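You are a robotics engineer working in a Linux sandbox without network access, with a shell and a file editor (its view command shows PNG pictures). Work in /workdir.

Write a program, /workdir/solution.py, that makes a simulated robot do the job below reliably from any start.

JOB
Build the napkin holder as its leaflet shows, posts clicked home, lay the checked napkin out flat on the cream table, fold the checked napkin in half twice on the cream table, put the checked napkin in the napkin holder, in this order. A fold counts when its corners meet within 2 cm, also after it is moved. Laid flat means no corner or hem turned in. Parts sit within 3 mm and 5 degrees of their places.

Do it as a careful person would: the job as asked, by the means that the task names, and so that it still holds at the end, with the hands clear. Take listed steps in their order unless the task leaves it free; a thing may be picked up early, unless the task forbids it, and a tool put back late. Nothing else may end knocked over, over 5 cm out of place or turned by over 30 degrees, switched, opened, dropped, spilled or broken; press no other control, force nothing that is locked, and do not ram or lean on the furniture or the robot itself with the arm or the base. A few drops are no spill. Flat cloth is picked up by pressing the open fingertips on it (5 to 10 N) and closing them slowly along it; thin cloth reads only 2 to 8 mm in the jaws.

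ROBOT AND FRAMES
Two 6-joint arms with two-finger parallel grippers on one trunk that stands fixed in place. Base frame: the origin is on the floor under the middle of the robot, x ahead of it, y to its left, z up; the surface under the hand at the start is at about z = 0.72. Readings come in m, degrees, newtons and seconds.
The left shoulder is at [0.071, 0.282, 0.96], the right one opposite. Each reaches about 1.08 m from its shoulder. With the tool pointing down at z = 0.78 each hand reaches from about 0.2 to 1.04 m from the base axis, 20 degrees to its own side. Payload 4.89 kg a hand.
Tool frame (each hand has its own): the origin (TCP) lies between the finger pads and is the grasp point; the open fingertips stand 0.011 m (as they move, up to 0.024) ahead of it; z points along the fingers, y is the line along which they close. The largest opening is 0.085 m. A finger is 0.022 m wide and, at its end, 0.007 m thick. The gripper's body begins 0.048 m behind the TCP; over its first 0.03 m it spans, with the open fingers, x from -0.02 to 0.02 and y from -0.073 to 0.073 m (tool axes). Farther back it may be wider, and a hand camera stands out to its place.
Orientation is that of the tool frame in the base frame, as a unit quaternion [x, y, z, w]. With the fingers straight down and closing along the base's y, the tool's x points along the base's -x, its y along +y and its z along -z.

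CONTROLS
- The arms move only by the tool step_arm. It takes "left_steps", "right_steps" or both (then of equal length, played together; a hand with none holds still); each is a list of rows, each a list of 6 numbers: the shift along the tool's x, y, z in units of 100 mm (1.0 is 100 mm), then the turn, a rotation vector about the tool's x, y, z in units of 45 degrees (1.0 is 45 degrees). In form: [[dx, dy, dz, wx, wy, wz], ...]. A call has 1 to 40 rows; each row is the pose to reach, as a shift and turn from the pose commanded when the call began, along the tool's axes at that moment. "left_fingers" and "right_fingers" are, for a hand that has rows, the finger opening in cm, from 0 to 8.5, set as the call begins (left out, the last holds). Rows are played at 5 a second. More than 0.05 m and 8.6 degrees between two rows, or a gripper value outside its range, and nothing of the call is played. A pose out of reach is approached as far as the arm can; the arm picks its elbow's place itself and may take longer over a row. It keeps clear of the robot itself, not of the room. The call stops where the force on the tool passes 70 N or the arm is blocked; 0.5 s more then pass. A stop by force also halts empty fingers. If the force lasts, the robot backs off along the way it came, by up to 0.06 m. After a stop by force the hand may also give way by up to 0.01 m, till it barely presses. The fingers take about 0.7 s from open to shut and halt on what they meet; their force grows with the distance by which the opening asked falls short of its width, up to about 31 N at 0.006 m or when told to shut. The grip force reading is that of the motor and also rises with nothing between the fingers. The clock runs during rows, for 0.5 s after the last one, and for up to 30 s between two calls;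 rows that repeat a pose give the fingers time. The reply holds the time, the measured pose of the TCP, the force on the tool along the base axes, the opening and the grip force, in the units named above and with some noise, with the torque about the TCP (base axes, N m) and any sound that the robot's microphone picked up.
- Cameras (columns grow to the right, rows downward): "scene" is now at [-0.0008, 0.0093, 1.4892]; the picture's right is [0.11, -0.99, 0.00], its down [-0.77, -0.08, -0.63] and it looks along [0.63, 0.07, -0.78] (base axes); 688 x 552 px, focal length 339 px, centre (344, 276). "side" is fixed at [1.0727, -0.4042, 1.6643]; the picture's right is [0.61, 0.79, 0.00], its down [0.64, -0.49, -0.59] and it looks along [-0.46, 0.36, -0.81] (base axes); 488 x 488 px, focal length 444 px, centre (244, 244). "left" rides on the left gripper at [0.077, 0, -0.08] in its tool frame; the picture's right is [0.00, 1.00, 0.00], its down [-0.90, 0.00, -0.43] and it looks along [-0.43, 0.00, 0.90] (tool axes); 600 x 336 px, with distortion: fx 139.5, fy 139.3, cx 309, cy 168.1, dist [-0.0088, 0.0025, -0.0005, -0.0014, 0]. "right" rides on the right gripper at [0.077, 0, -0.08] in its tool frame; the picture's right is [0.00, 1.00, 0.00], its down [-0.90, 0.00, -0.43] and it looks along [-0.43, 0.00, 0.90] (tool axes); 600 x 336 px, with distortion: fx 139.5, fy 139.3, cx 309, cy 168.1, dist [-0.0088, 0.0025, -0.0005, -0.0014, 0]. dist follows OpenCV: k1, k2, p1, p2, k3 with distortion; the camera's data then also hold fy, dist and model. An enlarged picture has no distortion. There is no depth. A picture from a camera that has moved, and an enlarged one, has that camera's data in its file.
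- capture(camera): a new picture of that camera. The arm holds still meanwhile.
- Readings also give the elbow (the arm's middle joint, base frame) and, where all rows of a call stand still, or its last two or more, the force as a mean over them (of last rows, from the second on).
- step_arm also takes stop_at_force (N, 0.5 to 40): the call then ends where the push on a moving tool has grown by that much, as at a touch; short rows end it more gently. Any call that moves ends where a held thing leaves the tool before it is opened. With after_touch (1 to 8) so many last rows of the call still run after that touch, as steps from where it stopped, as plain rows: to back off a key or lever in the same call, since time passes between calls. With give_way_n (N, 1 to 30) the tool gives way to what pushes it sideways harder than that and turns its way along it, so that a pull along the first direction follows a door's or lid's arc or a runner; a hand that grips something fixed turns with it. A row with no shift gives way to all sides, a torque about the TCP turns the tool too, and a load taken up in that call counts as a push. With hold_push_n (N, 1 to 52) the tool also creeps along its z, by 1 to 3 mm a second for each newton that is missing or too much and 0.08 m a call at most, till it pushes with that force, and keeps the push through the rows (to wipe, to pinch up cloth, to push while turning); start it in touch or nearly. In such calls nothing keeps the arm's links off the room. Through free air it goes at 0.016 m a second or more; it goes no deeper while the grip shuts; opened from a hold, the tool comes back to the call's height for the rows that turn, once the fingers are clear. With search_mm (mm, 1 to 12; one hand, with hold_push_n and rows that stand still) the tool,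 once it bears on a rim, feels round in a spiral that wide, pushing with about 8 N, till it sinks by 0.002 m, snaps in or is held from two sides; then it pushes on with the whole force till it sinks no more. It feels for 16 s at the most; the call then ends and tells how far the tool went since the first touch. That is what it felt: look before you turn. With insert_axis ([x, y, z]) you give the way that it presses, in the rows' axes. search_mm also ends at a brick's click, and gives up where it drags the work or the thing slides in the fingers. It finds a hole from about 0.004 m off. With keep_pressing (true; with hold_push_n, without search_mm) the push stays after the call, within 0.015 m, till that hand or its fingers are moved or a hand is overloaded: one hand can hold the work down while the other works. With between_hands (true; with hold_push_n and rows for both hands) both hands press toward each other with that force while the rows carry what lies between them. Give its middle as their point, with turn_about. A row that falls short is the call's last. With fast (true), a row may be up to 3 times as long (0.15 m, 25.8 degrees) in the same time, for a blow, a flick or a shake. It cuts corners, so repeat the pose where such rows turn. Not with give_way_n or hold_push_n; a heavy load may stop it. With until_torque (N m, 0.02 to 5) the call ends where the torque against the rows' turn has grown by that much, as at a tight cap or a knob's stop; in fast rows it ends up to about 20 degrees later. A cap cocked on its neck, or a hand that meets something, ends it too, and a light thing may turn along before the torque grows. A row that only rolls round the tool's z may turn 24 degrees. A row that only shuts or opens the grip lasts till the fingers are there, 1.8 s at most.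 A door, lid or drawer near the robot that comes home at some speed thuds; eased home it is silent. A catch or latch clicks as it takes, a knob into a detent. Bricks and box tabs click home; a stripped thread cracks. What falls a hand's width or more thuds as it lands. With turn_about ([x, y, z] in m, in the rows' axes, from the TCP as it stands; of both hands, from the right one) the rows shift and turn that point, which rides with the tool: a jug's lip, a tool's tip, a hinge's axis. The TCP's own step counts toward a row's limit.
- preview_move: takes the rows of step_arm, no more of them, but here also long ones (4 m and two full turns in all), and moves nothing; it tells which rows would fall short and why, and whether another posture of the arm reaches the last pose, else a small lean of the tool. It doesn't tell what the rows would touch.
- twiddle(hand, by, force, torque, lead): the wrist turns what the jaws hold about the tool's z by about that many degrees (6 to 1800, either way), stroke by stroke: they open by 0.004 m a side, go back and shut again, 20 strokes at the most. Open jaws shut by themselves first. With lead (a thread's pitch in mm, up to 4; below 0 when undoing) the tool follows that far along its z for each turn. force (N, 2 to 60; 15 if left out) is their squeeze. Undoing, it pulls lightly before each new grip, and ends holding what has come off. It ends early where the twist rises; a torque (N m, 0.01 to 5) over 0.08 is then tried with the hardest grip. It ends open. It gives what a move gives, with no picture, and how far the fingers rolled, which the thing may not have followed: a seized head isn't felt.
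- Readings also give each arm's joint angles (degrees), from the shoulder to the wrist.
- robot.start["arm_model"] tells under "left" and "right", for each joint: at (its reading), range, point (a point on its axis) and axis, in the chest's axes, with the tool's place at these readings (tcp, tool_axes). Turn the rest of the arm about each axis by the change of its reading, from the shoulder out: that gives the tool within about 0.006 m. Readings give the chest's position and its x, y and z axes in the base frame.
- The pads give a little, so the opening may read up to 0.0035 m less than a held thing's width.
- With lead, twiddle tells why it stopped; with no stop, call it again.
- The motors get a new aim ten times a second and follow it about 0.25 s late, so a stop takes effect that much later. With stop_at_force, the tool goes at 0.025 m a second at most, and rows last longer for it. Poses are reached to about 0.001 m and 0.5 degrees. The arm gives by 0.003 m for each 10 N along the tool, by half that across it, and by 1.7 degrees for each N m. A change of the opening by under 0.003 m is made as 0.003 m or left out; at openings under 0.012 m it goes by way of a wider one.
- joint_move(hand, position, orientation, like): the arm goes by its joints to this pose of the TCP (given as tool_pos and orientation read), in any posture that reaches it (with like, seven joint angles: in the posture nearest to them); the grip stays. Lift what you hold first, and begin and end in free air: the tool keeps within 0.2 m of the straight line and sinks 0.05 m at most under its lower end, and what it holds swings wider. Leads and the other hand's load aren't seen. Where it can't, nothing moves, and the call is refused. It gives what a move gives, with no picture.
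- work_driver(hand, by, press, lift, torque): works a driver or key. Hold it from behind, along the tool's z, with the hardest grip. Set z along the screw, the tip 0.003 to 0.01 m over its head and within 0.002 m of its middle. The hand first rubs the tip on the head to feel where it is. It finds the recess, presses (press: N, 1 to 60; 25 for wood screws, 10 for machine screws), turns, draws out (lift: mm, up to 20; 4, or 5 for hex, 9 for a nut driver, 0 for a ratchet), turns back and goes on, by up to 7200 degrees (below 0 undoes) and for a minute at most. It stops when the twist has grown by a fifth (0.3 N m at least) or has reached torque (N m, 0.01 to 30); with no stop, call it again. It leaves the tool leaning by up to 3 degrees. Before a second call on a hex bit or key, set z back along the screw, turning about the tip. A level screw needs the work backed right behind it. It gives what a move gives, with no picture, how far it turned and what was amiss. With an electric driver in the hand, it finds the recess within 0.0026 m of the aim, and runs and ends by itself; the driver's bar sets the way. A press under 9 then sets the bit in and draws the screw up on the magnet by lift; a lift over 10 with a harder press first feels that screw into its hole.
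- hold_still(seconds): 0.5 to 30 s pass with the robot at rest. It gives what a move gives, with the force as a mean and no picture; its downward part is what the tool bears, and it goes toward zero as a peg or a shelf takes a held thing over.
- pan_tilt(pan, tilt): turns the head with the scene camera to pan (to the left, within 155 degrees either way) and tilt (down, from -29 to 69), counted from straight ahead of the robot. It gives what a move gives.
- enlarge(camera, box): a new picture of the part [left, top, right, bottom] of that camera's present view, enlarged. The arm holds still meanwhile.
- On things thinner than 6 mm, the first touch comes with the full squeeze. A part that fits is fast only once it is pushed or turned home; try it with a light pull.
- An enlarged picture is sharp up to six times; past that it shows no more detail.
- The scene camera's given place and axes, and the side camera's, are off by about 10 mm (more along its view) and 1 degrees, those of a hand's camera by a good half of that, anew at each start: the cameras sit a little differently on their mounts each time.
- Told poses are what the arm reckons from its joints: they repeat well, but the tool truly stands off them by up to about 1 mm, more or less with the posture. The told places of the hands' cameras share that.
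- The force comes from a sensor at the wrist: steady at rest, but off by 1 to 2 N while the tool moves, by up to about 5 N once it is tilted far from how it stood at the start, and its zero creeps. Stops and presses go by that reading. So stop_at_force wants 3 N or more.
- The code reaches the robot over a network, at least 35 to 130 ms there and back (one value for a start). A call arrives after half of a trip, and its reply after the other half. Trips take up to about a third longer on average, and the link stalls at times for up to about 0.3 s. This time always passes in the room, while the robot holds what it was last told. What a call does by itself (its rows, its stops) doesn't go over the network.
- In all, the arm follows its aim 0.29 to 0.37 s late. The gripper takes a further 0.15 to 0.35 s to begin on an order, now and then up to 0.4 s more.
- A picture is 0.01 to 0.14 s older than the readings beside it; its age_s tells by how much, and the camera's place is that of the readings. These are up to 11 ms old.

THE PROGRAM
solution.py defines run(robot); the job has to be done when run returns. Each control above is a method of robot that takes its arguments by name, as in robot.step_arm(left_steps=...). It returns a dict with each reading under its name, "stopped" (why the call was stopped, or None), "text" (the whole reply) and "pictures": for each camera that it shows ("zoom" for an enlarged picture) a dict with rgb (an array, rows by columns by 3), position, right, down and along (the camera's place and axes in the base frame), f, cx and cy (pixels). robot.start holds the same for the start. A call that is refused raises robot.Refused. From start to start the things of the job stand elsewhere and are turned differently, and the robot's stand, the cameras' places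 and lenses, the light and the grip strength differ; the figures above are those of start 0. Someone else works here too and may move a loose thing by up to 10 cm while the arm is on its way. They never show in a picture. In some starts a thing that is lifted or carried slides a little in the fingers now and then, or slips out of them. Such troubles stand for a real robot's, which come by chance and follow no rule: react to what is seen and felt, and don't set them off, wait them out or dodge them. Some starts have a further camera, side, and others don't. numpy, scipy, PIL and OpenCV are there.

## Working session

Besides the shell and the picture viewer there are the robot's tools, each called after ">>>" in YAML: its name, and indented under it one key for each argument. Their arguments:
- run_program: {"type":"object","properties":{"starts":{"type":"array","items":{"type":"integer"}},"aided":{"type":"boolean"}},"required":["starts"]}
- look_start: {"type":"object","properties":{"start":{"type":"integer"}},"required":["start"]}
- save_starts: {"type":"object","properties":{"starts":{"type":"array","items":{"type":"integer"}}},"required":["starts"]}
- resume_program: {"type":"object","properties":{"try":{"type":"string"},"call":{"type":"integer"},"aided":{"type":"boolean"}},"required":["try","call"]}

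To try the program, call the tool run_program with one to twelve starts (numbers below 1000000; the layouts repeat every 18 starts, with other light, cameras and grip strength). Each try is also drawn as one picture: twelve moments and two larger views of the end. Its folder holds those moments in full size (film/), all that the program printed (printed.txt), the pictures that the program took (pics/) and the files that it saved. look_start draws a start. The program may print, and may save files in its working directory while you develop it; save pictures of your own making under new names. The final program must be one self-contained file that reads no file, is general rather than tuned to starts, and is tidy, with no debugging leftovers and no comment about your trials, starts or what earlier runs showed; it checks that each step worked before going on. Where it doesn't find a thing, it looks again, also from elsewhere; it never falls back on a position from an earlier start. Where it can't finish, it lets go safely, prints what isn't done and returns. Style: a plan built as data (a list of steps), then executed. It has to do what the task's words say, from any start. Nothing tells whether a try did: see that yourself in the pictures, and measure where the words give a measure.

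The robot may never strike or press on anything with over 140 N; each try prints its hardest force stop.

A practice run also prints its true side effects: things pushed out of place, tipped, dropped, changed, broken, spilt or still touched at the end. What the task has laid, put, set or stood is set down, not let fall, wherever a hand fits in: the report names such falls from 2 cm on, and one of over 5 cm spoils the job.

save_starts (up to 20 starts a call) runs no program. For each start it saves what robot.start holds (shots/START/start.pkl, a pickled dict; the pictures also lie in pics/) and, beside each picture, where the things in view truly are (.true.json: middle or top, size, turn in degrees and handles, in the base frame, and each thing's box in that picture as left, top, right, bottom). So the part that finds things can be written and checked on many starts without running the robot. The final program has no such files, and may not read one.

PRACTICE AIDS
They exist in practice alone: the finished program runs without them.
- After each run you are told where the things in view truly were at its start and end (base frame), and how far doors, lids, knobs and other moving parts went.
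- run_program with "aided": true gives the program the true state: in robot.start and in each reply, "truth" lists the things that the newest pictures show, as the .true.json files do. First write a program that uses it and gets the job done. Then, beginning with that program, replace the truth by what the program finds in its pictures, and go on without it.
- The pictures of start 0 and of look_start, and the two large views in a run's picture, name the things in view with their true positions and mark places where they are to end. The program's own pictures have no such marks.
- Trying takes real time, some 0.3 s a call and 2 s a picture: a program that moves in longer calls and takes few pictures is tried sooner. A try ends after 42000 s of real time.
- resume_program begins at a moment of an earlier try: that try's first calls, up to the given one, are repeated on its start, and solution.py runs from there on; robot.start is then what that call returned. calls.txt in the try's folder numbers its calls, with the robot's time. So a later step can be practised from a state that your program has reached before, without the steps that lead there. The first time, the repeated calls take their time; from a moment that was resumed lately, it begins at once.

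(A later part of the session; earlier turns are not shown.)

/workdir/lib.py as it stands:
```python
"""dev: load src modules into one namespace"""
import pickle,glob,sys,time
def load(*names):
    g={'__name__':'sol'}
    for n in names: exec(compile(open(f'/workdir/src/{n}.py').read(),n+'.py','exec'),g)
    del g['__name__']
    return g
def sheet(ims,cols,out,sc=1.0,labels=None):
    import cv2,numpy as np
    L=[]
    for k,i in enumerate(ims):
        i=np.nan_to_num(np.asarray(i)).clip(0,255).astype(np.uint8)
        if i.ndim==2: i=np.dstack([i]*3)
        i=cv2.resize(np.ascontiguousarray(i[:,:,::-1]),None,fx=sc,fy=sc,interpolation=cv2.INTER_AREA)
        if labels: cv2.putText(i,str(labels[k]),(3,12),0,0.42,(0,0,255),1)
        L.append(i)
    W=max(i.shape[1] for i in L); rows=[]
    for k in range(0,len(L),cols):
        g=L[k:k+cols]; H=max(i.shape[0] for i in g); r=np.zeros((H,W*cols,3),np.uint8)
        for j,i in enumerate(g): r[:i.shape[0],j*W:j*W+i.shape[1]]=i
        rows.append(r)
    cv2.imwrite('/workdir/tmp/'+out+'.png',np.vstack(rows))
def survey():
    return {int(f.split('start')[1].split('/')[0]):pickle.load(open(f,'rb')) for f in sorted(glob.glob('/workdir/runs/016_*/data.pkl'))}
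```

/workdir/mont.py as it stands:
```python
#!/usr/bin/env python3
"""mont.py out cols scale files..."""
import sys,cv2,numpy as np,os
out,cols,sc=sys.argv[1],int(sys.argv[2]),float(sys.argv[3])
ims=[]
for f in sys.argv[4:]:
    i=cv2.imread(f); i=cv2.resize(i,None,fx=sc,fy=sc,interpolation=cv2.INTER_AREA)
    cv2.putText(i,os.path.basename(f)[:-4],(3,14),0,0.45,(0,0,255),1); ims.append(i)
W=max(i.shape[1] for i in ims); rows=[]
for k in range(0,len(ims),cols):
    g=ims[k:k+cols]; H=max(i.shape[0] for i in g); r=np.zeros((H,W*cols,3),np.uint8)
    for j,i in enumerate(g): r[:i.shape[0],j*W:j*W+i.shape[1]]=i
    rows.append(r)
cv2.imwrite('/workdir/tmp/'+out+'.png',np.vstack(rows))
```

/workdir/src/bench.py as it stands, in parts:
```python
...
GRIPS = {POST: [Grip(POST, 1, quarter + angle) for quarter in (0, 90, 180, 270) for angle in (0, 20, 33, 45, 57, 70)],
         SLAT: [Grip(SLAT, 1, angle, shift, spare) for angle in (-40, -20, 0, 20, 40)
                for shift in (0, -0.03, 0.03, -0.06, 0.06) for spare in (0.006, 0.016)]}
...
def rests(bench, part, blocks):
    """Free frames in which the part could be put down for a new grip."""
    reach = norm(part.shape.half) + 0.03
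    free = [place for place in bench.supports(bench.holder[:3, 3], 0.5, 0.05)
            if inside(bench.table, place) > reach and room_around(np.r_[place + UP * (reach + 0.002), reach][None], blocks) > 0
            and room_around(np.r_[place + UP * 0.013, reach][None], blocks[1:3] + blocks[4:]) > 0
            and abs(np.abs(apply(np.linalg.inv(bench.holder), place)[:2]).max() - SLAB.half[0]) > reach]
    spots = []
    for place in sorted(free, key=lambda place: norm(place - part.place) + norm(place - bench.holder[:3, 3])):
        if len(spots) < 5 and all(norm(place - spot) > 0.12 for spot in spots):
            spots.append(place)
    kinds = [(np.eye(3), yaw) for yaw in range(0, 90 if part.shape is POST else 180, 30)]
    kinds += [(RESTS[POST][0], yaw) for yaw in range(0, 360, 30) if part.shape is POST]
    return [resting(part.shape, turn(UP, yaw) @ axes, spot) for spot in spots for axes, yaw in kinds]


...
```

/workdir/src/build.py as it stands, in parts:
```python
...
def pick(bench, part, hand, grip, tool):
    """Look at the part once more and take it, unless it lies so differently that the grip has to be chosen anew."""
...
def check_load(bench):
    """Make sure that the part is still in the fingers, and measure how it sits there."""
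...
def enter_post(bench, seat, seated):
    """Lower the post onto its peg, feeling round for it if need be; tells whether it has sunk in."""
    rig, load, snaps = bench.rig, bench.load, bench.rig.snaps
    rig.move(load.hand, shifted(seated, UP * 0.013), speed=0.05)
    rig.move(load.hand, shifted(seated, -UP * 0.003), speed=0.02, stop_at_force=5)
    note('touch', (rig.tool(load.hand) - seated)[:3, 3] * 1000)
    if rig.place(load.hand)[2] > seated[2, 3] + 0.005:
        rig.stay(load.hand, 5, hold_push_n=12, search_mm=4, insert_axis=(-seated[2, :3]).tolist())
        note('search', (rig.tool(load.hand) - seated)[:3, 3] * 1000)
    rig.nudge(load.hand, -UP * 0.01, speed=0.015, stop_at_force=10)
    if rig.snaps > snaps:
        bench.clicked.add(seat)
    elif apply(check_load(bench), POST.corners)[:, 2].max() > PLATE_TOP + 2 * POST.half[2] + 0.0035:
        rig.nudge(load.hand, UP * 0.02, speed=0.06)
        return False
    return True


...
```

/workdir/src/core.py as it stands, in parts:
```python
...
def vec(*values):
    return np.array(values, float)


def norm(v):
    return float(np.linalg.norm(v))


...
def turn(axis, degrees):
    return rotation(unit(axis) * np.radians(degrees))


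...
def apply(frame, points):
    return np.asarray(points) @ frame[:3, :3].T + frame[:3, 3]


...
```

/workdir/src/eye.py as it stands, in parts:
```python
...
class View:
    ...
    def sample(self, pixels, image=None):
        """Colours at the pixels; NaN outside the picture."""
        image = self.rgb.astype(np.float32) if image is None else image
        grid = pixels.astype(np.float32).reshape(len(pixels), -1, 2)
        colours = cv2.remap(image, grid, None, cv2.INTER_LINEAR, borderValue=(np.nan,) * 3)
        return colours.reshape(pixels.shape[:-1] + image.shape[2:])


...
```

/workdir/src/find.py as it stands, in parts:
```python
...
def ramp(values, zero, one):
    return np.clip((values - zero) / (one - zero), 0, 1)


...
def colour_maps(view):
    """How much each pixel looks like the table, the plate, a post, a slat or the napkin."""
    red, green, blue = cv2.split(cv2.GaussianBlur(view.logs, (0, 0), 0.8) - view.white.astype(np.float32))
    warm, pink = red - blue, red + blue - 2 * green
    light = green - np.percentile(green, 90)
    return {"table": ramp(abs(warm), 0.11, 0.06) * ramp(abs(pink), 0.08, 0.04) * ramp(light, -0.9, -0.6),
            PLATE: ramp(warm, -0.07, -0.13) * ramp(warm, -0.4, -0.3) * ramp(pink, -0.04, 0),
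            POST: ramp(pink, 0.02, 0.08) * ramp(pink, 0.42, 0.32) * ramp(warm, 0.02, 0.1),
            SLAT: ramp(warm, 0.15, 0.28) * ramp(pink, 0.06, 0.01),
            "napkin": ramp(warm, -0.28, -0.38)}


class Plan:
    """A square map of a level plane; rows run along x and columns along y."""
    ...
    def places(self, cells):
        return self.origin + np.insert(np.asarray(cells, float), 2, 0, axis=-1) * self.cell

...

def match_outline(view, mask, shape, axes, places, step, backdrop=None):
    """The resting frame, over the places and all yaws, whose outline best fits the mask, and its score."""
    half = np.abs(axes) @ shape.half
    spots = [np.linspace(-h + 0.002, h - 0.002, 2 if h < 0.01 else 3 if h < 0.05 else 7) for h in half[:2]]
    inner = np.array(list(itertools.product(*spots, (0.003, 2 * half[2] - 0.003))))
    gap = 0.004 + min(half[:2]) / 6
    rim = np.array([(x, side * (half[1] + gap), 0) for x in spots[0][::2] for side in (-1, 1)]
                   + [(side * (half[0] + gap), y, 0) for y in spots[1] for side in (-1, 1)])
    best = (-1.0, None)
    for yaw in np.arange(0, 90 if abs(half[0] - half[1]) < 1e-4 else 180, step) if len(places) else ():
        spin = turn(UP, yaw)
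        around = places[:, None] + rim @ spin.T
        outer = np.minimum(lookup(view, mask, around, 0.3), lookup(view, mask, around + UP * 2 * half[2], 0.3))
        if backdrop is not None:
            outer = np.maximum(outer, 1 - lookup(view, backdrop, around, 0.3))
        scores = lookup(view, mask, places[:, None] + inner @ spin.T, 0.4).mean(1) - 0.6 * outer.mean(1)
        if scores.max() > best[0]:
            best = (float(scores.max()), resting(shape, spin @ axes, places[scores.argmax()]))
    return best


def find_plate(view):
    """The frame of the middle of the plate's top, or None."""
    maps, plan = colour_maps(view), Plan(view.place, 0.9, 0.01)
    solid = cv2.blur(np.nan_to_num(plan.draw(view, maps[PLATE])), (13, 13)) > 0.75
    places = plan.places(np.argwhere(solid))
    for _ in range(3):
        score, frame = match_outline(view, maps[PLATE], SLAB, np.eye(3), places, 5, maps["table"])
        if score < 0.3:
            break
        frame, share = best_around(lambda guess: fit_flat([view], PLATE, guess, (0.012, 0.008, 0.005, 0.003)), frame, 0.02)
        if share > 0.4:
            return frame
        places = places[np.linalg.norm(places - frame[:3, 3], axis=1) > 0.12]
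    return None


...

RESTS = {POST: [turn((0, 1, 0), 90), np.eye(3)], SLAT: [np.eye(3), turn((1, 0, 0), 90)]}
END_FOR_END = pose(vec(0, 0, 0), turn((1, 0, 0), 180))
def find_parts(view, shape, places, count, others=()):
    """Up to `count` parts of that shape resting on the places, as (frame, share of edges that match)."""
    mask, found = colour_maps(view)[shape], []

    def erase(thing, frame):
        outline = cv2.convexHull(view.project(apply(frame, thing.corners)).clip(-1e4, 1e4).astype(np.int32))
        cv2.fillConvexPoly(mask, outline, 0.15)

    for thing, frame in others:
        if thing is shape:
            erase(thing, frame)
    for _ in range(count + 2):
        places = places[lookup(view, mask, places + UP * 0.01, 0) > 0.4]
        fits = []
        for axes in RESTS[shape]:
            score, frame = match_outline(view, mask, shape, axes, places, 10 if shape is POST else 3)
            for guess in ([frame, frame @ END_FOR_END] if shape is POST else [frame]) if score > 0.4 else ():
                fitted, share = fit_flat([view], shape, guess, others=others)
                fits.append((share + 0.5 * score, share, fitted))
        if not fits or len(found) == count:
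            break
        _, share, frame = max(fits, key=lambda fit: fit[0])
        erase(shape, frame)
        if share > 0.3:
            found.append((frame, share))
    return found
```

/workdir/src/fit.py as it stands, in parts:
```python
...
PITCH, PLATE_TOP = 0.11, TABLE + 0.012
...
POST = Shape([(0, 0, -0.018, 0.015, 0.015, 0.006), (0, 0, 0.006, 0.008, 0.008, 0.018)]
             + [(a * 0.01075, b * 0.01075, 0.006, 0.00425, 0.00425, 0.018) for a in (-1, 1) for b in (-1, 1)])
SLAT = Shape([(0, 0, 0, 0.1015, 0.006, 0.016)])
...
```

```bash
cd /workdir && grep -E ">> " runs/021_start2/log.txt | grep -v "pic " | sed -E 's/(\.[0-9]{1,3})[0-9]*/\1/g; s/ +/ /g; s/ >> //' | tail -n +3| cut -c1-200 | tr '\n' ';' | sed 's/leg/\nleg/g'; echo; for s in 7 16 11 13; do echo "== $s"; awk "/leg \('slat'/{p=1} p" runs/021_start$s/log.txt | grep -E ">> (leg|feel|down|upright|press|TROUBLE)" | sed -E 's/(\.[0-9])[0-9]+/\1/g; s/ +/ /g; s/ >> //' | tr '\n' ' ' | sed 's/leg/\nleg/g' | cut -c1-260; echo; done; grep -B4 "holder is no" runs/021_start7/log.txt | cut -c1-200; ls runs/021_start2/*.jpg | tail -12
```

```text
table [[ 0.585 -0.855 0.72 ];holder [-0.217 0.061] 0.6 0.97;stock 0 [[0.615, -0.007, 0.736], [0.863, -0.119, 0.736], [0.965, -0.247, 0.736], [0.668, 0.054, 0.736], [0.767, -0.172, 0.735], [0.657, -0.283, 0.735], [0.854, -0.263, 0.735], [0.742, -0.32, 0.735]];
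leg ('post', 0) 3.2 False right [(0, 37), (0, 90)];sight [0.99, 0.99, 0.66];pick right 1.8 0.1;held [-0.771 0.087 -0.138] [ 0.011 0.455 -0.024] 0.83;TROUBLE the right hand did not get there: stopped in row 7 (right hand): the held thing left the tool; the commanded pose is now the measured one;holder [0.547 0.007] 0.6 0.96;stock 0 [[0.617, -0.006, 0.736], [0.864, -0.119, 0.736], [0.966, -0.247, 0.736], [0.669, 0.054, 0.736], [0.756, -0.197, 0.735], [0.659, -0.285, 0.735], [0.742, -0.32, 0.735], [0.855, -0.262, 0.735]];
leg ('post', 0) 2.2 True left [(45, 75), (45, 1)];sight [0.86, 0.85, 0.65];pick left 1.2 2.2;held [ 0.121 -0.268 -0.102] [-0.018 -0.292 0.018] 0.86;held [-0.269 -0.329 0.472] [-0.014 0.019 0.015 ] 0.94;holder [-3.273 1.339] -0.4 0.91;held [-0.143 -0.042 0.124] [-0.032 0.100 0.036] 0.89;holder [-0.453 0.492] -1.3 0.74;touch [ 0.220 -0.029 2.14 ];held [-0.026 0.022 0.097 ] [-0.005 0.055 0.004] 0.95;press 0.1;press -1.0;
leg ('post', 3) 1.6 True right [(45, 90), (45, -1)];sight [0.83, 0.44, 0.5];pick right 6.7 177.9;
leg ('post', 3) 1.6 True right [(45, -87), (45, -1)];sight [0.82, 0.83, 0.54];pick right 2.2 0.2;held [-0.427 -0.257 0.060] [-0.012 -0.076 -0.006] 0.87;held [-0.155 0.506 0.294 ] [-0.022 -0.138 0.028] 0.84;holder [ 1.672 -2.742] 0.5 0.86;held [-0.187 0.146 0.167] [ 0.036 -0.188 -0.033] 0.96;holder [0.216 0.216] 0.6 0.87;touch [0.418 0.112 8.242];search [1.418 1.112 2.042];held [-0.191 -0.025 -1.100] [ 0.042 0.215 -0.041] 0.89;held [-0.097 -0.082 -0.083] [ 0.023 -0.164 -0.031] 0.87;holder [-0.430 -0.514] 0.6 0.89;held [-0.048 0.012 -0.202] [ 0.042 -0.490 -0.045] 0.85;holder [0.182 0.886] 0.5 0.89;touch [ 0.365 -0.515 10.269];search [0.765 0.084 2.969];held [ 0.111 0.041 -0.136] [ 0.040 -0.656 -0.035] 0.95;held [ 0.005 -0.008 -0.202] [ 0.038 -0.325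 -0.039] 0.89;holder [-0.383 -0.687] 0.5 0.91;held [-0.104 -0.036 0.005] [ 0.057 -0.345 -0.058] 0.91;holder [0.259 0.978] 0.5 0.88;touch [-0.176 0.247 11.116];search [1.523 0.047 2.516];held [-0.300 0.039 -0.687] [-0.004 0.430 0.000] 0.89;TROUBLE the part does not go in;holder [1.233 0.748] 0.7 0.97;stock 0 [[0.616, -0.007, 0.736], [0.863, -0.119, 0.736], [0.966, -0.247, 0.736], [0.669, 0.054, 0.736], [0.855, -0.263, 0.735], [0.743, -0.32, 0.735], [0.659, -0.281, 0.744]];
leg ('post', 3) 1.1 True right [(20, 8), (20, 1)];sight [0.4, 0.2, 0.23];TROUBLE the part is no longer where it was;holder [0.147 0.085] 0.7 0.96;stock 0 [[0.617, -0.007, 0.736], [0.864, -0.119, 0.736], [0.966, -0.247, 0.736], [0.669, 0.054, 0.736], [0.66, -0.281, 0.744], [0.742, -0.32, 0.735], [0.855, -0.263, 0.735]];
leg ('post', 3) 1.1 True right [(20, 0), (20, 1)];sight [0.31, 0.24];TROUBLE the part is no longer where it was;
== 7

leg ('slat', 0) 1.2 True right [(0, -94), (0, 179)] feel True [ 0.9 2.6 32.9] feel True [ 0.3 1.2 32.5] upright [-0.1 0.2 -1. ] down [1.1 1.5 0.0] press 0.1 press -0.1 
leg ('slat', 2) 2.1 True left [(0, -84), (0, 0)] feel True [-2.7 2.5 33.5] feel True [-3.8 -0.3 32.8] upright [0.4 0.9 1.9] down [-3.5 -0.2 10.5] TROUBLE the part does not go in 
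leg ('slat', 2) 2.1 True left [(0, -83), (0, 0)] feel True [ 1.6 2.0 33.1] feel True [ 1.6 0.1 33.5] upright [-0.4 0.1 -0.4] down [ 1.5 0.7 -0.2] press -0.5 press -0.7 
leg ('slat', 1) 1.4 True right [(0, -2), (0, -90)] feel True [-1.0 2.1 32.7] feel True [-1.4 1.0 32.4] upright [ 0.6 0.2 -1. ] down [-1.2 1.5 0.0] press 0.0 press 0.1 
leg ('slat', 3) 1.2 True right [(0, -1), (0, 90)] feel True [-0.5 2.0 32.7] feel True [-1.0 0.7 32.3] upright [-0.4 0.5 -1. ] down [-0.9 1.4 -0.0] press -0.1 press -0.1 

== 16

leg ('slat', 0) 1.2 True right [(0, -81), (0, 180)] feel True [ 0.7 2.0 32.2] feel True [ 0.4 0.6 32.9] upright [-0.7 0.8 -0.5] down [0.4 0.9 0.0] press 0.1 press 0.0 
leg ('slat', 2) 1.2 True right [(0, -87), (0, 0)] TROUBLE the part has slipped in or out of the fingers 
leg ('slat', 2) 1.2 True right [(0, -88), (0, 0)] feel True [ 1.4 2.3 33.3] feel True [ 1.4 -0.0 33.0] upright [-0.4 0.9 -0.2] down [ 0.7 -0.1 -0.4 ] press 0.1 press -0.1 
leg ('slat', 1) 1.9 True right [(0, 1), (0, -90)] feel True [-0.6 2.0 35.5] feel True [-0.7 -0.5 34.7] upright [-0.4 0.8 -0.3] down [-0.6 -0.3 3.0] press 0.1 press 0.2 
leg ('slat', 3) 1.2 True right [(0, -2), (0, 90)] feel True [ 0.3 2.0 33.3] feel True [ 0.2 0.4 32.7] upright [-1.2 0.6 -0.5] down [0.0 0.8 0.2 ] press 0.0 press 0.2 

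== 11

leg ('slat', 0) 1.2 True right [(0, -90), (0, 1)] feel True [ 1.3 3.0 32.0 ] feel True [ 0.9 -0.1 31.9] upright [-0.4 -0.7 -1.1] down [ 1.4 0.1 -0.1] press -0.1 press -0.2 
leg ('slat', 2) 1.2 True right [(0, -89), (0, 0)] feel True [ 1.7 2.5 32.9 ] feel True [ 1.3 -0.1 32.4] upright [ 0.5 0.8 -0.4] down [ 0.4 0.0 -0.4] press -0.2 press -0.1 
leg ('slat', 1) 1.2 True right [(0, -151), (0, -89)] feel True [ 0.5 2.5 33.8] feel True [ 0.4 -0.1 32.8] upright [-0.1 -0.8 -0.2] down [ 0.3 -0.2 -0.7] press 0.1 press -0.3 
leg ('slat', 3) 1.9 True right [(20, 10), (20, 90)] feel True [ 0.1 3.2 33.1] feel True [-0.2 -0.1 32.1] upright [ 0.4 1.1 -0.4] down [ 0.0 -0.3 -0.6] press -0.2 press -1.3 

== 13

leg ('slat', 0) 1.8 True left [(0, -85), (0, 1)] feel True [-0.0 2.1 31.9] feel True [-0.5 1.5 32.2] upright [-0.7 -1.2 -0.1] down [0.1 0.5 0.6] press -0.1 press -0.3 
leg ('slat', 2) 1.8 True right [(20, 90), (20, -1)] feel True [ 0.4 1.5 33.0] feel True [ 0.1 -0.5 32.6] upright [-0.2 0.8 -1.5] down [-0.3 -0.4 -0.2 ] press 0.0 press -0.0 
leg ('slat', 1) 1.4 True right [(20, -12), (20, 90)] feel True [ 1.2 1.1 32.3] feel True [ 1.0 0.2 31.0] upright [ 2. 0. -1.7] down [ 1.4 0.2 -0.2] press 0.2 press 0.1 press -0.2 press -0.1 
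leg ('slat', 3) 2.5 True right [(40, 5), (40, 89)] feel True [-1.1 2.3 34.3] feel True [-1.1 -0.0 32.5] upright [-0.4 0.5 -0.8] down [-1.6 0.0 0.0] press -1.1 press -1.4 

   >> pic 29 held
#121 t=199.4 real=244 enlarge {'camera': 'right', 'box': [0, 0, 600, 159]} 
   >> holder [3.487  1.9167] -1.9 0.54
   >> pic 30 holder
   >> TROUBLE the holder is no longer where it was
runs/021_start2/d026_held.jpg
runs/021_start2/d027_held.jpg
runs/021_start2/d028_holder.jpg
runs/021_start2/d029_held.jpg
runs/021_start2/d030_holder.jpg
runs/021_start2/d031_held.jpg
runs/021_start2/d032_holder.jpg
runs/021_start2/d033_stock.jpg
runs/021_start2/d034_pick.jpg
runs/021_start2/d035_holder.jpg
runs/021_start2/d036_stock.jpg
runs/021_start2/d037_pick.jpg
```

```bash
cd /workdir && ./mont.py a 2 0.8 runs/021_start2/d033_stock.jpg runs/021_start2/d034_pick.jpg runs/021_start7/d030_holder.jpg runs/021_start2/d031_held.jpg
```

```text
(no output)
```

View /workdir/tmp/a.png

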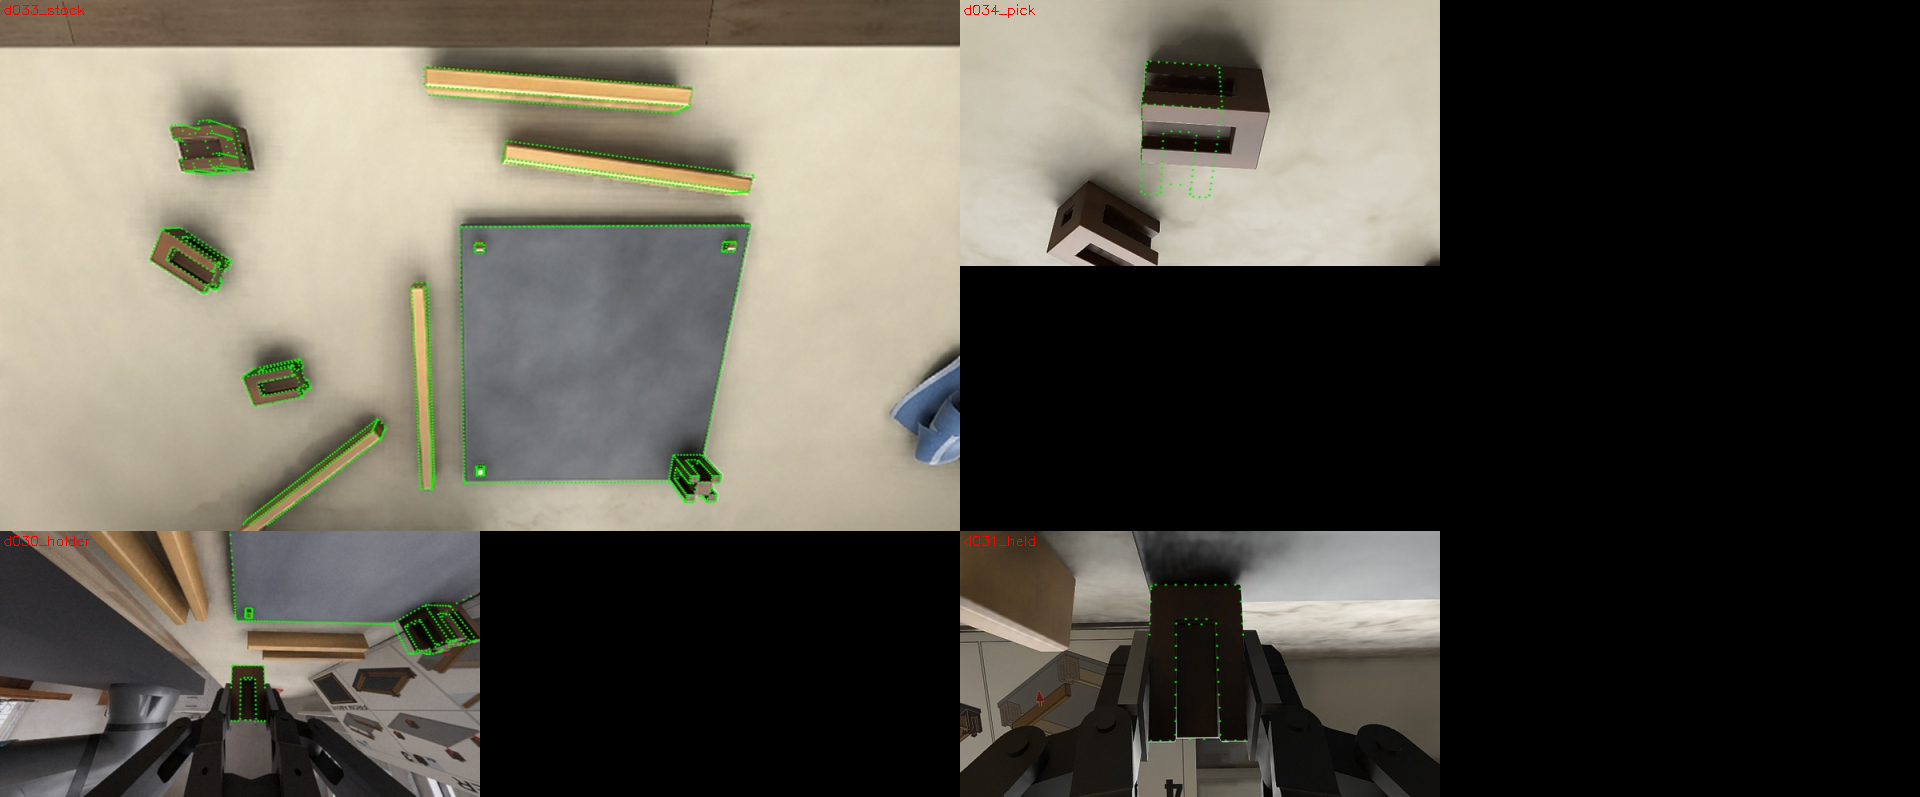

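```bash
cd /workdir && cat >> lib.py <<'E'
def reload_view(g,f):
    "dbg pickle -> View, things"
    v,things=pickle.load(open(f,'rb')); T=v['told']
    w=g['View'](dict(rgb=v['rgb'],position=T[:3,3],right=T[:3,0],down=T[:3,1],along=T[:3,2],f=v['f'],cx=v['centre'][0]+.5,cy=v['centre'][1]+.5),white=v['white'])
    w.frame=v['frame']; w.fingers=[(g['Shape'](b),F) for b,F in v['fingers']]
    kinds={len(g[k].boxes):g[k] for k in('POST','SLAT','PLATE')}
    return w,[(kinds.get(len(b)) or g['Shape'](b),F) for b,F in things]
E
cat > t8.py <<'E'
from lib import *
g=load('core','eye','fit','find','bench'); globals().update(g)
ims=[]
for f in ['runs/021_start2/d034_pick.pkl','runs/021_start2/d037_pick.pkl','runs/018_start0/d024_pick.pkl','runs/021_start2/d033_stock.pkl']:
    v,t=reload_view(g,f); r,gr,b=cv2.split(cv2.GaussianBlur(v.logs,(0,0),.8)-v.white.astype(np.float32))
    ims+=[v.rgb,128+(r-b)*400,128+(r+b-2*gr)*400,colour_maps(v)[POST]*255]
sheet(ims,4,'a',.7)
E
python3 t8.py
```

```text
(no output)
```

View /workdir/tmp/a.png

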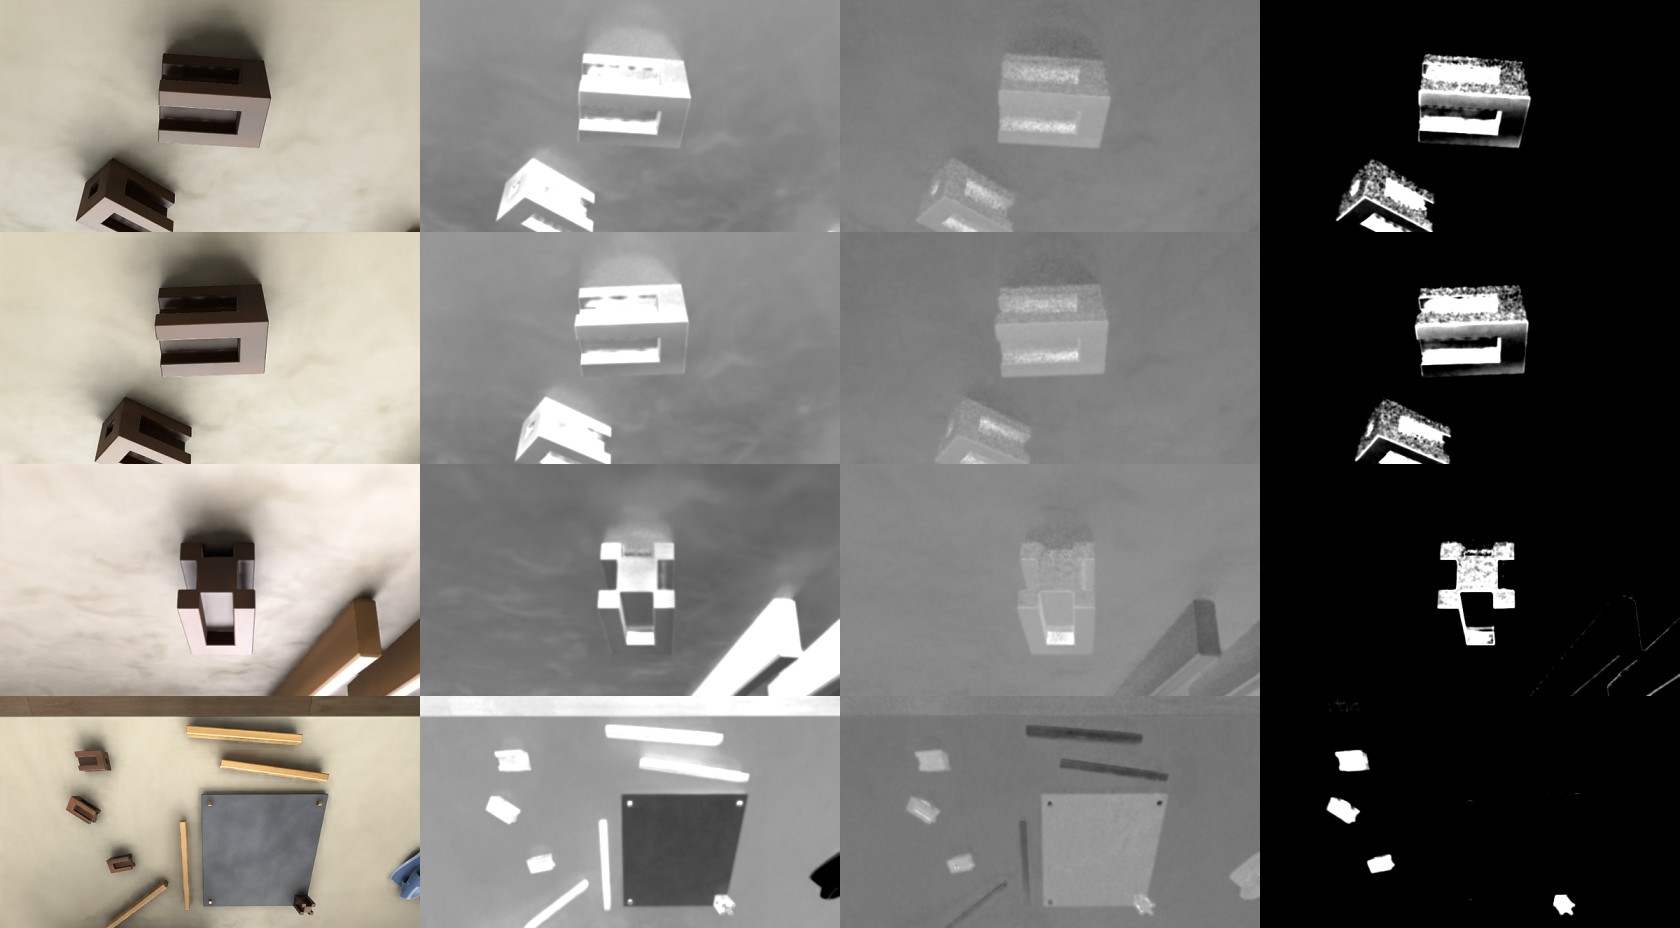

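```bash
cd /workdir && python3 - <<'E'
def sub(f,a,b):
    s=open(f).read(); assert s.count(a)==1,(f,a,s.count(a)); open(f,'w').write(s.replace(a,b))
sub('src/find.py','POST: ramp(pink, 0.02, 0.08) * ramp(pink, 0.42, 0.32) * ramp(warm, 0.02, 0.1),','POST: ramp(pink, 0.02, 0.07) * ramp(pink, 0.42, 0.32) * ramp(warm, -0.13, -0.03),')
sub('src/find.py','def match_outline(view, mask, shape, axes, places, step, backdrop=None):\n    """The resting frame, over the places and all yaws,','def match_outline(view, mask, shape, axes, places, yaws, backdrop=None):\n    """The resting frame, over the places and yaws,')
sub('src/find.py','for yaw in np.arange(0, 90 if abs(half[0] - half[1]) < 1e-4 else 180, step) if len(places) else ():','for yaw in yaws if len(places) else ():')
sub('src/find.py','places, 5, maps["table"])','places, range(0, 90, 5), maps["table"])')
sub('src/find.py','RESTS = {POST: [turn((0, 1, 0), 90), np.eye(3)], SLAT: [np.eye(3), turn((1, 0, 0), 90)]}','''LYING, FLAT = turn((0, 1, 0), 90), turn((1, 0, 0), 90)
RESTS = {POST: [(LYING, range(yaw, yaw + 45, 9)) for yaw in (0, 45, 90, 135)] + [(np.eye(3), range(0, 90, 9))],
         SLAT: [(np.eye(3), range(0, 180, 3)), (FLAT, range(0, 180, 3))]}''')
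sub('src/find.py','''        for axes in RESTS[shape]:
            score, frame = match_outline(view, mask, shape, axes, places, 10 if shape is POST else 3)
''','''        for axes, yaws in RESTS[shape]:
            score, frame = match_outline(view, mask, shape, axes, places, yaws)
''')
sub('src/bench.py','(RESTS[POST][0], yaw)','(LYING, yaw)')
sub('src/build.py','elif apply(check_load(bench), POST.corners)[:, 2].max() > PLATE_TOP + 2 * POST.half[2] + 0.0035:','elif check_load(bench)[2, 3] > PLATE_TOP + POST.half[2] + 0.005:')
E
cat > t8.py <<'E'
from lib import *
g=load('core','eye','fit','find','bench'); globals().update(g)
import random
fs=sorted(glob.glob('runs/02[01]_*/d*stock.pkl'))
random.seed(1); fs=['runs/021_start2/d033_stock.pkl','runs/021_start2/d036_stock.pkl','runs/018_start13/d002_stock.pkl']+random.sample(fs,14)
for f in fs:
    v,t=reload_view(g,f); t0=time.time()
    B=t[0][1][:3,3]; plan=Plan(B+vec(-.04,-.11,0),.4,.004); P=plan.places(np.argwhere(np.ones((plan.count,)*2))); P=P[P[:,0]>B[0]-.24]; P=P[P[:,0]<B[0]+.2]
    fixed=[x for x in t if x[0] is not POST or x[1][2,3]>.75]; old=[x[1] for x in t if x[0] is POST and x[1][2,3]<.75]
    if not old: continue
    r=find_parts(v,POST,P,len(old),fixed)
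    print(f[5:],[(round(s,2),round(F[2,3],3),round(min(norm((F-o)[:3,3]) for o in old)*1000)) for F,s in r],len(old),round(time.time()-t0,1))
for f in ['runs/021_start2/d034_pick.pkl','runs/021_start2/d037_pick.pkl']+random.sample(sorted(glob.glob('runs/02[01]_*/d*pick.pkl')),40):
    v,t=reload_view(g,f)
    if t[0][0] is not POST: continue
    plan=Plan(t[0][1][:3,3],.03,.002); P=plan.places(np.argwhere(np.ones((plan.count,)*2)))
    r=find_parts(v,POST,P,1); print([(round(s,2),round(norm((F-t[0][1])[:3,3])*1000)) for F,s in r],end=' ')
E
python3 t8.py 2>&1 | sed 's/np.float64//g'
```

```text
021_start2/d033_stock.pkl [(0.91, (0.735), 0), (0.82, (0.735), 0), (0.62, (0.744), 0)] 3 0.3
021_start2/d036_stock.pkl [(0.89, (0.735), 9), (0.91, (0.735), 1), (0.84, (0.735), 1)] 3 0.3
018_start13/d002_stock.pkl [(0.87, (0.735), 0), (0.81, (0.735), 0), (0.81, (0.735), 56)] 3 0.3
020_start16/d002_stock.pkl [(0.95, (0.735), 0), (0.95, (0.735), 0), (0.91, (0.735), 0), (0.83, (0.735), 0)] 4 0.4
021_start2/d033_stock.pkl [(0.91, (0.735), 0), (0.82, (0.735), 0), (0.62, (0.744), 0)] 3 0.2
021_start2/d002_stock.pkl [(0.98, (0.735), 0), (0.88, (0.735), 0), (0.84, (0.735), 1), (0.8, (0.735), 0)] 4 0.3
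020_start7/d002_stock.pkl [(0.96, (0.735), 0), (0.91, (0.735), 0), (0.88, (0.735), 0), (0.92, (0.735), 0)] 4 0.5
021_start16/d002_stock.pkl [(0.95, (0.735), 0), (0.91, (0.735), 0), (0.93, (0.735), 0), (0.84, (0.735), 0)] 4 0.4
021_start11/d018_stock.pkl [(0.96, (0.735), 0), (0.91, (0.735), 0)] 2 0.2
[(0.97, 13)] [(0.95, 10)] [(0.93, 0)] [(0.88, 0)] [(0.87, 0)] [(0.94, 0)] [(0.94, 0)] [(0.85, 0)] [(0.99, 0)] [(0.98, 0)] [(0.83, 0)] [(0.91, 0)] [(0.92, 0)] [(0.86, 0)] [(0.98, 0)] [(0.9, 0)] [(0.89, 0)] [(0.95, 0)] [(0.88, 0)] [(0.95, 0)] [(0.97, 13)] [(0.93, 0)] [(0.89, 0)] [(0.97, 0)] 
```

```bash
cd /workdir
ls runs/0{07,08,09,10,11,12,13,14}*/s*.png | tr '\n' ' '; grep -h ">>" runs/013_start4/log.txt | cut -c1-220; cat src/e4.py
```

```text
runs/007_start14/s003_begin.png runs/007_start14/s007_pinched.png runs/007_start14/s010_lifted.png runs/007_start14/s012_taut.png runs/007_start14/s014_laid.png runs/007_start14/s017_free.png runs/007_start16/s003_begin.png runs/007_start16/s007_pinched.png runs/007_start16/s010_lifted.png runs/007_start16/s012_taut.png runs/007_start16/s014_laid.png runs/007_start16/s017_free.png runs/007_start4/s003_begin.png runs/007_start4/s007_pinched.png runs/007_start4/s010_lifted.png runs/007_start4/s012_taut.png runs/007_start4/s014_laid.png runs/007_start4/s017_free.png runs/007_start7/s003_begin.png runs/007_start7/s007_pinched.png runs/007_start7/s010_lifted.png runs/007_start7/s012_taut.png runs/007_start7/s014_laid.png runs/007_start7/s017_free.png runs/008_start4/s002_top.png runs/008_start4/s006_pinchedl.png runs/008_start4/s007_pinchedr.png runs/008_start4/s012_taut.png runs/008_start4/s014_laidl.png runs/008_start4/s015_laidr.png runs/008_start4/s017_openl.png runs/008_start4/s018_openr.png runs/008_start4/s021_top.png runs/008_start4/s022_free.png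 runs/009_start4/s005_pinchedl.png runs/009_start4/s006_pinchedr.png runs/009_start4/s011_taut.png runs/009_start4/s013_laidl.png runs/009_start4/s014_laidr.png runs/009_start4/s016_openl.png runs/009_start4/s017_openr.png runs/009_start4/s021_top.png runs/009_start4/s022_free.png runs/010_start4/s005_pinchedl.png runs/010_start4/s006_pinchedr.png runs/010_start4/s011_taut.png runs/010_start4/s013_laidl.png runs/010_start4/s014_laidr.png runs/010_start4/s016_openl.png runs/010_start4/s017_openr.png runs/010_start4/s021_top.png runs/010_start4/s022_free.png runs/011_start4/s005_pinchedl.png runs/011_start4/s006_pinchedr.png runs/012_start4/s023_after.png runs/012_start4/s044_after.png runs/012_start4/s047_top.png runs/013_start4/s005_pinchedl.png runs/013_start4/s006_pinchedr.png runs/013_start4/s010_taut.png runs/013_start4/s013_openl.png runs/013_start4/s014_openr.png runs/013_start4/s017_top.png runs/013_start4/s024_top.png runs/013_start4/s025_free.png runs/014_start4/s002_c3.png runs/014_start4/s004_c2.png runs/014_start4/s010_c3.png runs/014_start4/s018_c3.png runs/014_start4/s024_c2.png runs/014_start4/s027_top.png runs/014_start4/s029_free.png    >> pinch [0.0036, 0.0043]
   >> span 0.23882956265923191 [-0.3 -2.5 -0.1] [-1.1  2.4  0. ]
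   >> taut ([[0.403, -0.041, 1.044], [0.372, -0.105, 0.792], [0.336, 0.21, 0.785], [0.373, 0.185, 1.067]], 0.16, 1.089)
   >> top ([[0.754, -0.082, 0.721], [0.428, -0.126, 0.722], [0.406, 0.193, 0.74], [0.7, 0.193, 0.721]], 0.94, 0.74)
   >> stroke [array([-0.4, -1.6,  2.4]), array([-0.7,  0.5,  0.4])]
   >> top ([[0.775, -0.028, 0.721], [0.463, -0.114, 0.722], [0.403, 0.197, 0.74], [0.692, 0.255, 0.721]], 0.95, 0.74)
   >> free ([[0.775, -0.028, 0.721], [0.463, -0.114, 0.722], [0.403, 0.197, 0.74], [0.692, 0.255, 0.721]], 0.95, 0.74)
def run(robot):
    rig = Rig(robot)
    W = vec(0.585, 0.075, TABLE)
    C = np.array([[0.775, -0.028, TABLE], [0.463, -0.114, TABLE], [0.395, 0.2, TABLE], [0.70, 0.265, TABLE]])
    close_up(rig, 'left', C[3], 'c3'); close_up(rig, 'left', C[2], 'c2')
    u = unit(W - C[3])
    stroke(rig, {'left': C[3] + u * 0.02}, {'left': C[3] + u * 0.07}, push=4, yaws={'left': -30})
    close_up(rig, 'left', C[3] + u * 0.03, 'c3')
    pin(rig, 'right', vec(0.56, -0.03, 0))
    stroke(rig, {'left': C[3] + u * 0.10}, {'left': C[3] - u * 0.03}, push=2, yaws={'left': -30})
    close_up(rig, 'left', C[3], 'c3')
    u = unit(W - C[2])
    stroke(rig, {'left': C[2] + u * 0.06}, {'left': C[2] - u * 0.03}, push=2, yaws={'left': 55})
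    close_up(rig, 'left', C[2], 'c2')
    clear(rig)
    top(rig, W, 'top')
    overview(rig, W, 'free')
```

```bash
cd /workdir && ./mont.py a 4 0.75 runs/007_start4/s003_begin.png runs/007_start4/s012_taut.png runs/007_start4/s017_free.png runs/008_start4/s021_top.png runs/009_start4/s021_top.png runs/010_start4/s011_taut.png runs/010_start4/s021_top.png runs/012_start4/s047_top.png runs/013_start4/s005_pinchedl.png runs/013_start4/s010_taut.png runs/013_start4/s017_top.png runs/013_start4/s024_top.png; cat src/e1.py src/e2.py src/e3.py
```

```text
def run(robot):
    d=Dev(robot); h='left'
    import os; print(os.getcwd(), os.listdir('.'), os.cpu_count())
    n=d.nap(); c=A(n['own_corners'][3]); print(n)
    d.call('pan_tilt',pan=0,tilt=50); d.look('scene')
    d.mv('right',[0.45,-0.5,1.1]); d.show('right')
    p=c+unit(A(n['centre'])-c)*0.015
    d.mv(h,[p[0],p[1],0.80],down(0),f=4); d.show(h)
    d.zoom(h,p,0.06)
    d.mv(h,[p[0],p[1],0.75]); d.show(h)
    d.mv(h,[p[0],p[1],0.72],speed=0.004,stop_at_force=4); d.show(h,'touch')
    d.stay(h,3,hold_push_n=7); d.show(h,'press')
    d.zoom(h,p,0.05)
    d.stay(h,6,f=0,hold_push_n=7); d.show(h,'shut')
    d.zoom(h,p,0.05)
    d.mv(h,[p[0],p[1],0.85],speed=0.03); d.show(h)
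    d.zoom('scene',[p[0],p[1]-0.05,0.78],0.2); print(d.nap())
    d.mv(h,[0.58,0.05,1.27],speed=0.03,hold=5); d.show(h)
    d.look('scene'); d.zoom('scene',[0.58,0.05,1.0],0.33); print(d.nap())
    d.look('side'); d.look('left')
    d.call('hold_still',seconds=2); d.show(h)
def run(robot):
    d=Dev(robot); h='left'
    b=[t for t in d.st['truth'] if t['name']=='napkin holder' and 'top' in t][0]; c=A(b['top'])
    p=c+[-0.0,-0.0,0]
    p=c+[0.127+0.025,0.06,0]
    p=c+[-0.127-0.022,0.11,0]
    h='right'
    p=c+[0.112,-0.112,0]
    d.mv(h,[p[0],p[1],0.80],down(0),f=2.5)
    d.mv(h,[p[0],p[1],0.757],down(0)); d.stay(h,4,f=0); d.show(h)
    for i in range(4):
        d.mv(h,d.p(h)+[0,0.02,0],speed=0.004,stop_at_force=38); d.show(h,'push')
    d.mv(h,d.p(h)+[0,0.02,0],speed=0.004); d.show(h,'push')
    d.stay(h,3,f=3)
    d.mv(h,d.p(h)+[0,0,0.1]); d.look('scene')
    print([t for t in d.st['truth'] if t['name']=='napkin holder'])
def run(robot):
    rig = Rig(robot)
    tb = truth(rig, 'cream table')[0]['top']; near = tb[0] - 0.34; by = tb[1] + 0.315
    W = vec(near + 0.22, by + 0.40, TABLE)
    rig.call('pan_tilt', pan=heading(W), tilt=50)
    overview(rig, W, 'begin')
    c = corners(rig); mid = np.array(truth(rig, 'checked napkin')[0]['centre'])
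    fr = {}
    for h, k in (('left', 3), ('right', 1)):
        u = unit(at_height(mid - c[k], 0)); p = at_height(c[k] + u * 0.02, TABLE)
        F = best_axes(rig, h, p + UP * 0.03, heading(u) + 90); F[:3, 3] = p; fr[h] = F
    pinch(rig, fr)
    overview(rig, W, 'pinched')
    rig.follow({h: [shifted(rig.tool(h), UP * 0.15)] for h in HANDS})
    X = near + 0.33
    both(rig, pair((X, W[1]), 0.13, 1.10, 30))
    overview(rig, vec(X, W[1], 0.95), 'lifted')
    both(rig, pair((X, W[1]), 0.22, 1.10, 30), stop_at_force=3)
    half = norm(rig.place('left') - rig.place('right')) / 2; note('half', half)
    overview(rig, vec(X, W[1], 0.95), 'taut')
    half -= 0.003
    both(rig, pair((X, W[1]), half, 0.96, 30), pair((near + 0.10, W[1]), half, 0.77, 30), pair((near + 0.06, W[1]), half, 0.75, 30), speed=0.15)
    overview(rig, W, 'laid')
    rig.stay(HANDS, 3, fingers=0.04)
    rig.follow({h: [shifted(rig.tool(h), UP * 0.1), shifted(rig.tool(h), vec(0, 0.15 if h == 'left' else -0.15, 0.3))] for h in HANDS})
    overview(rig, W, 'free')
```

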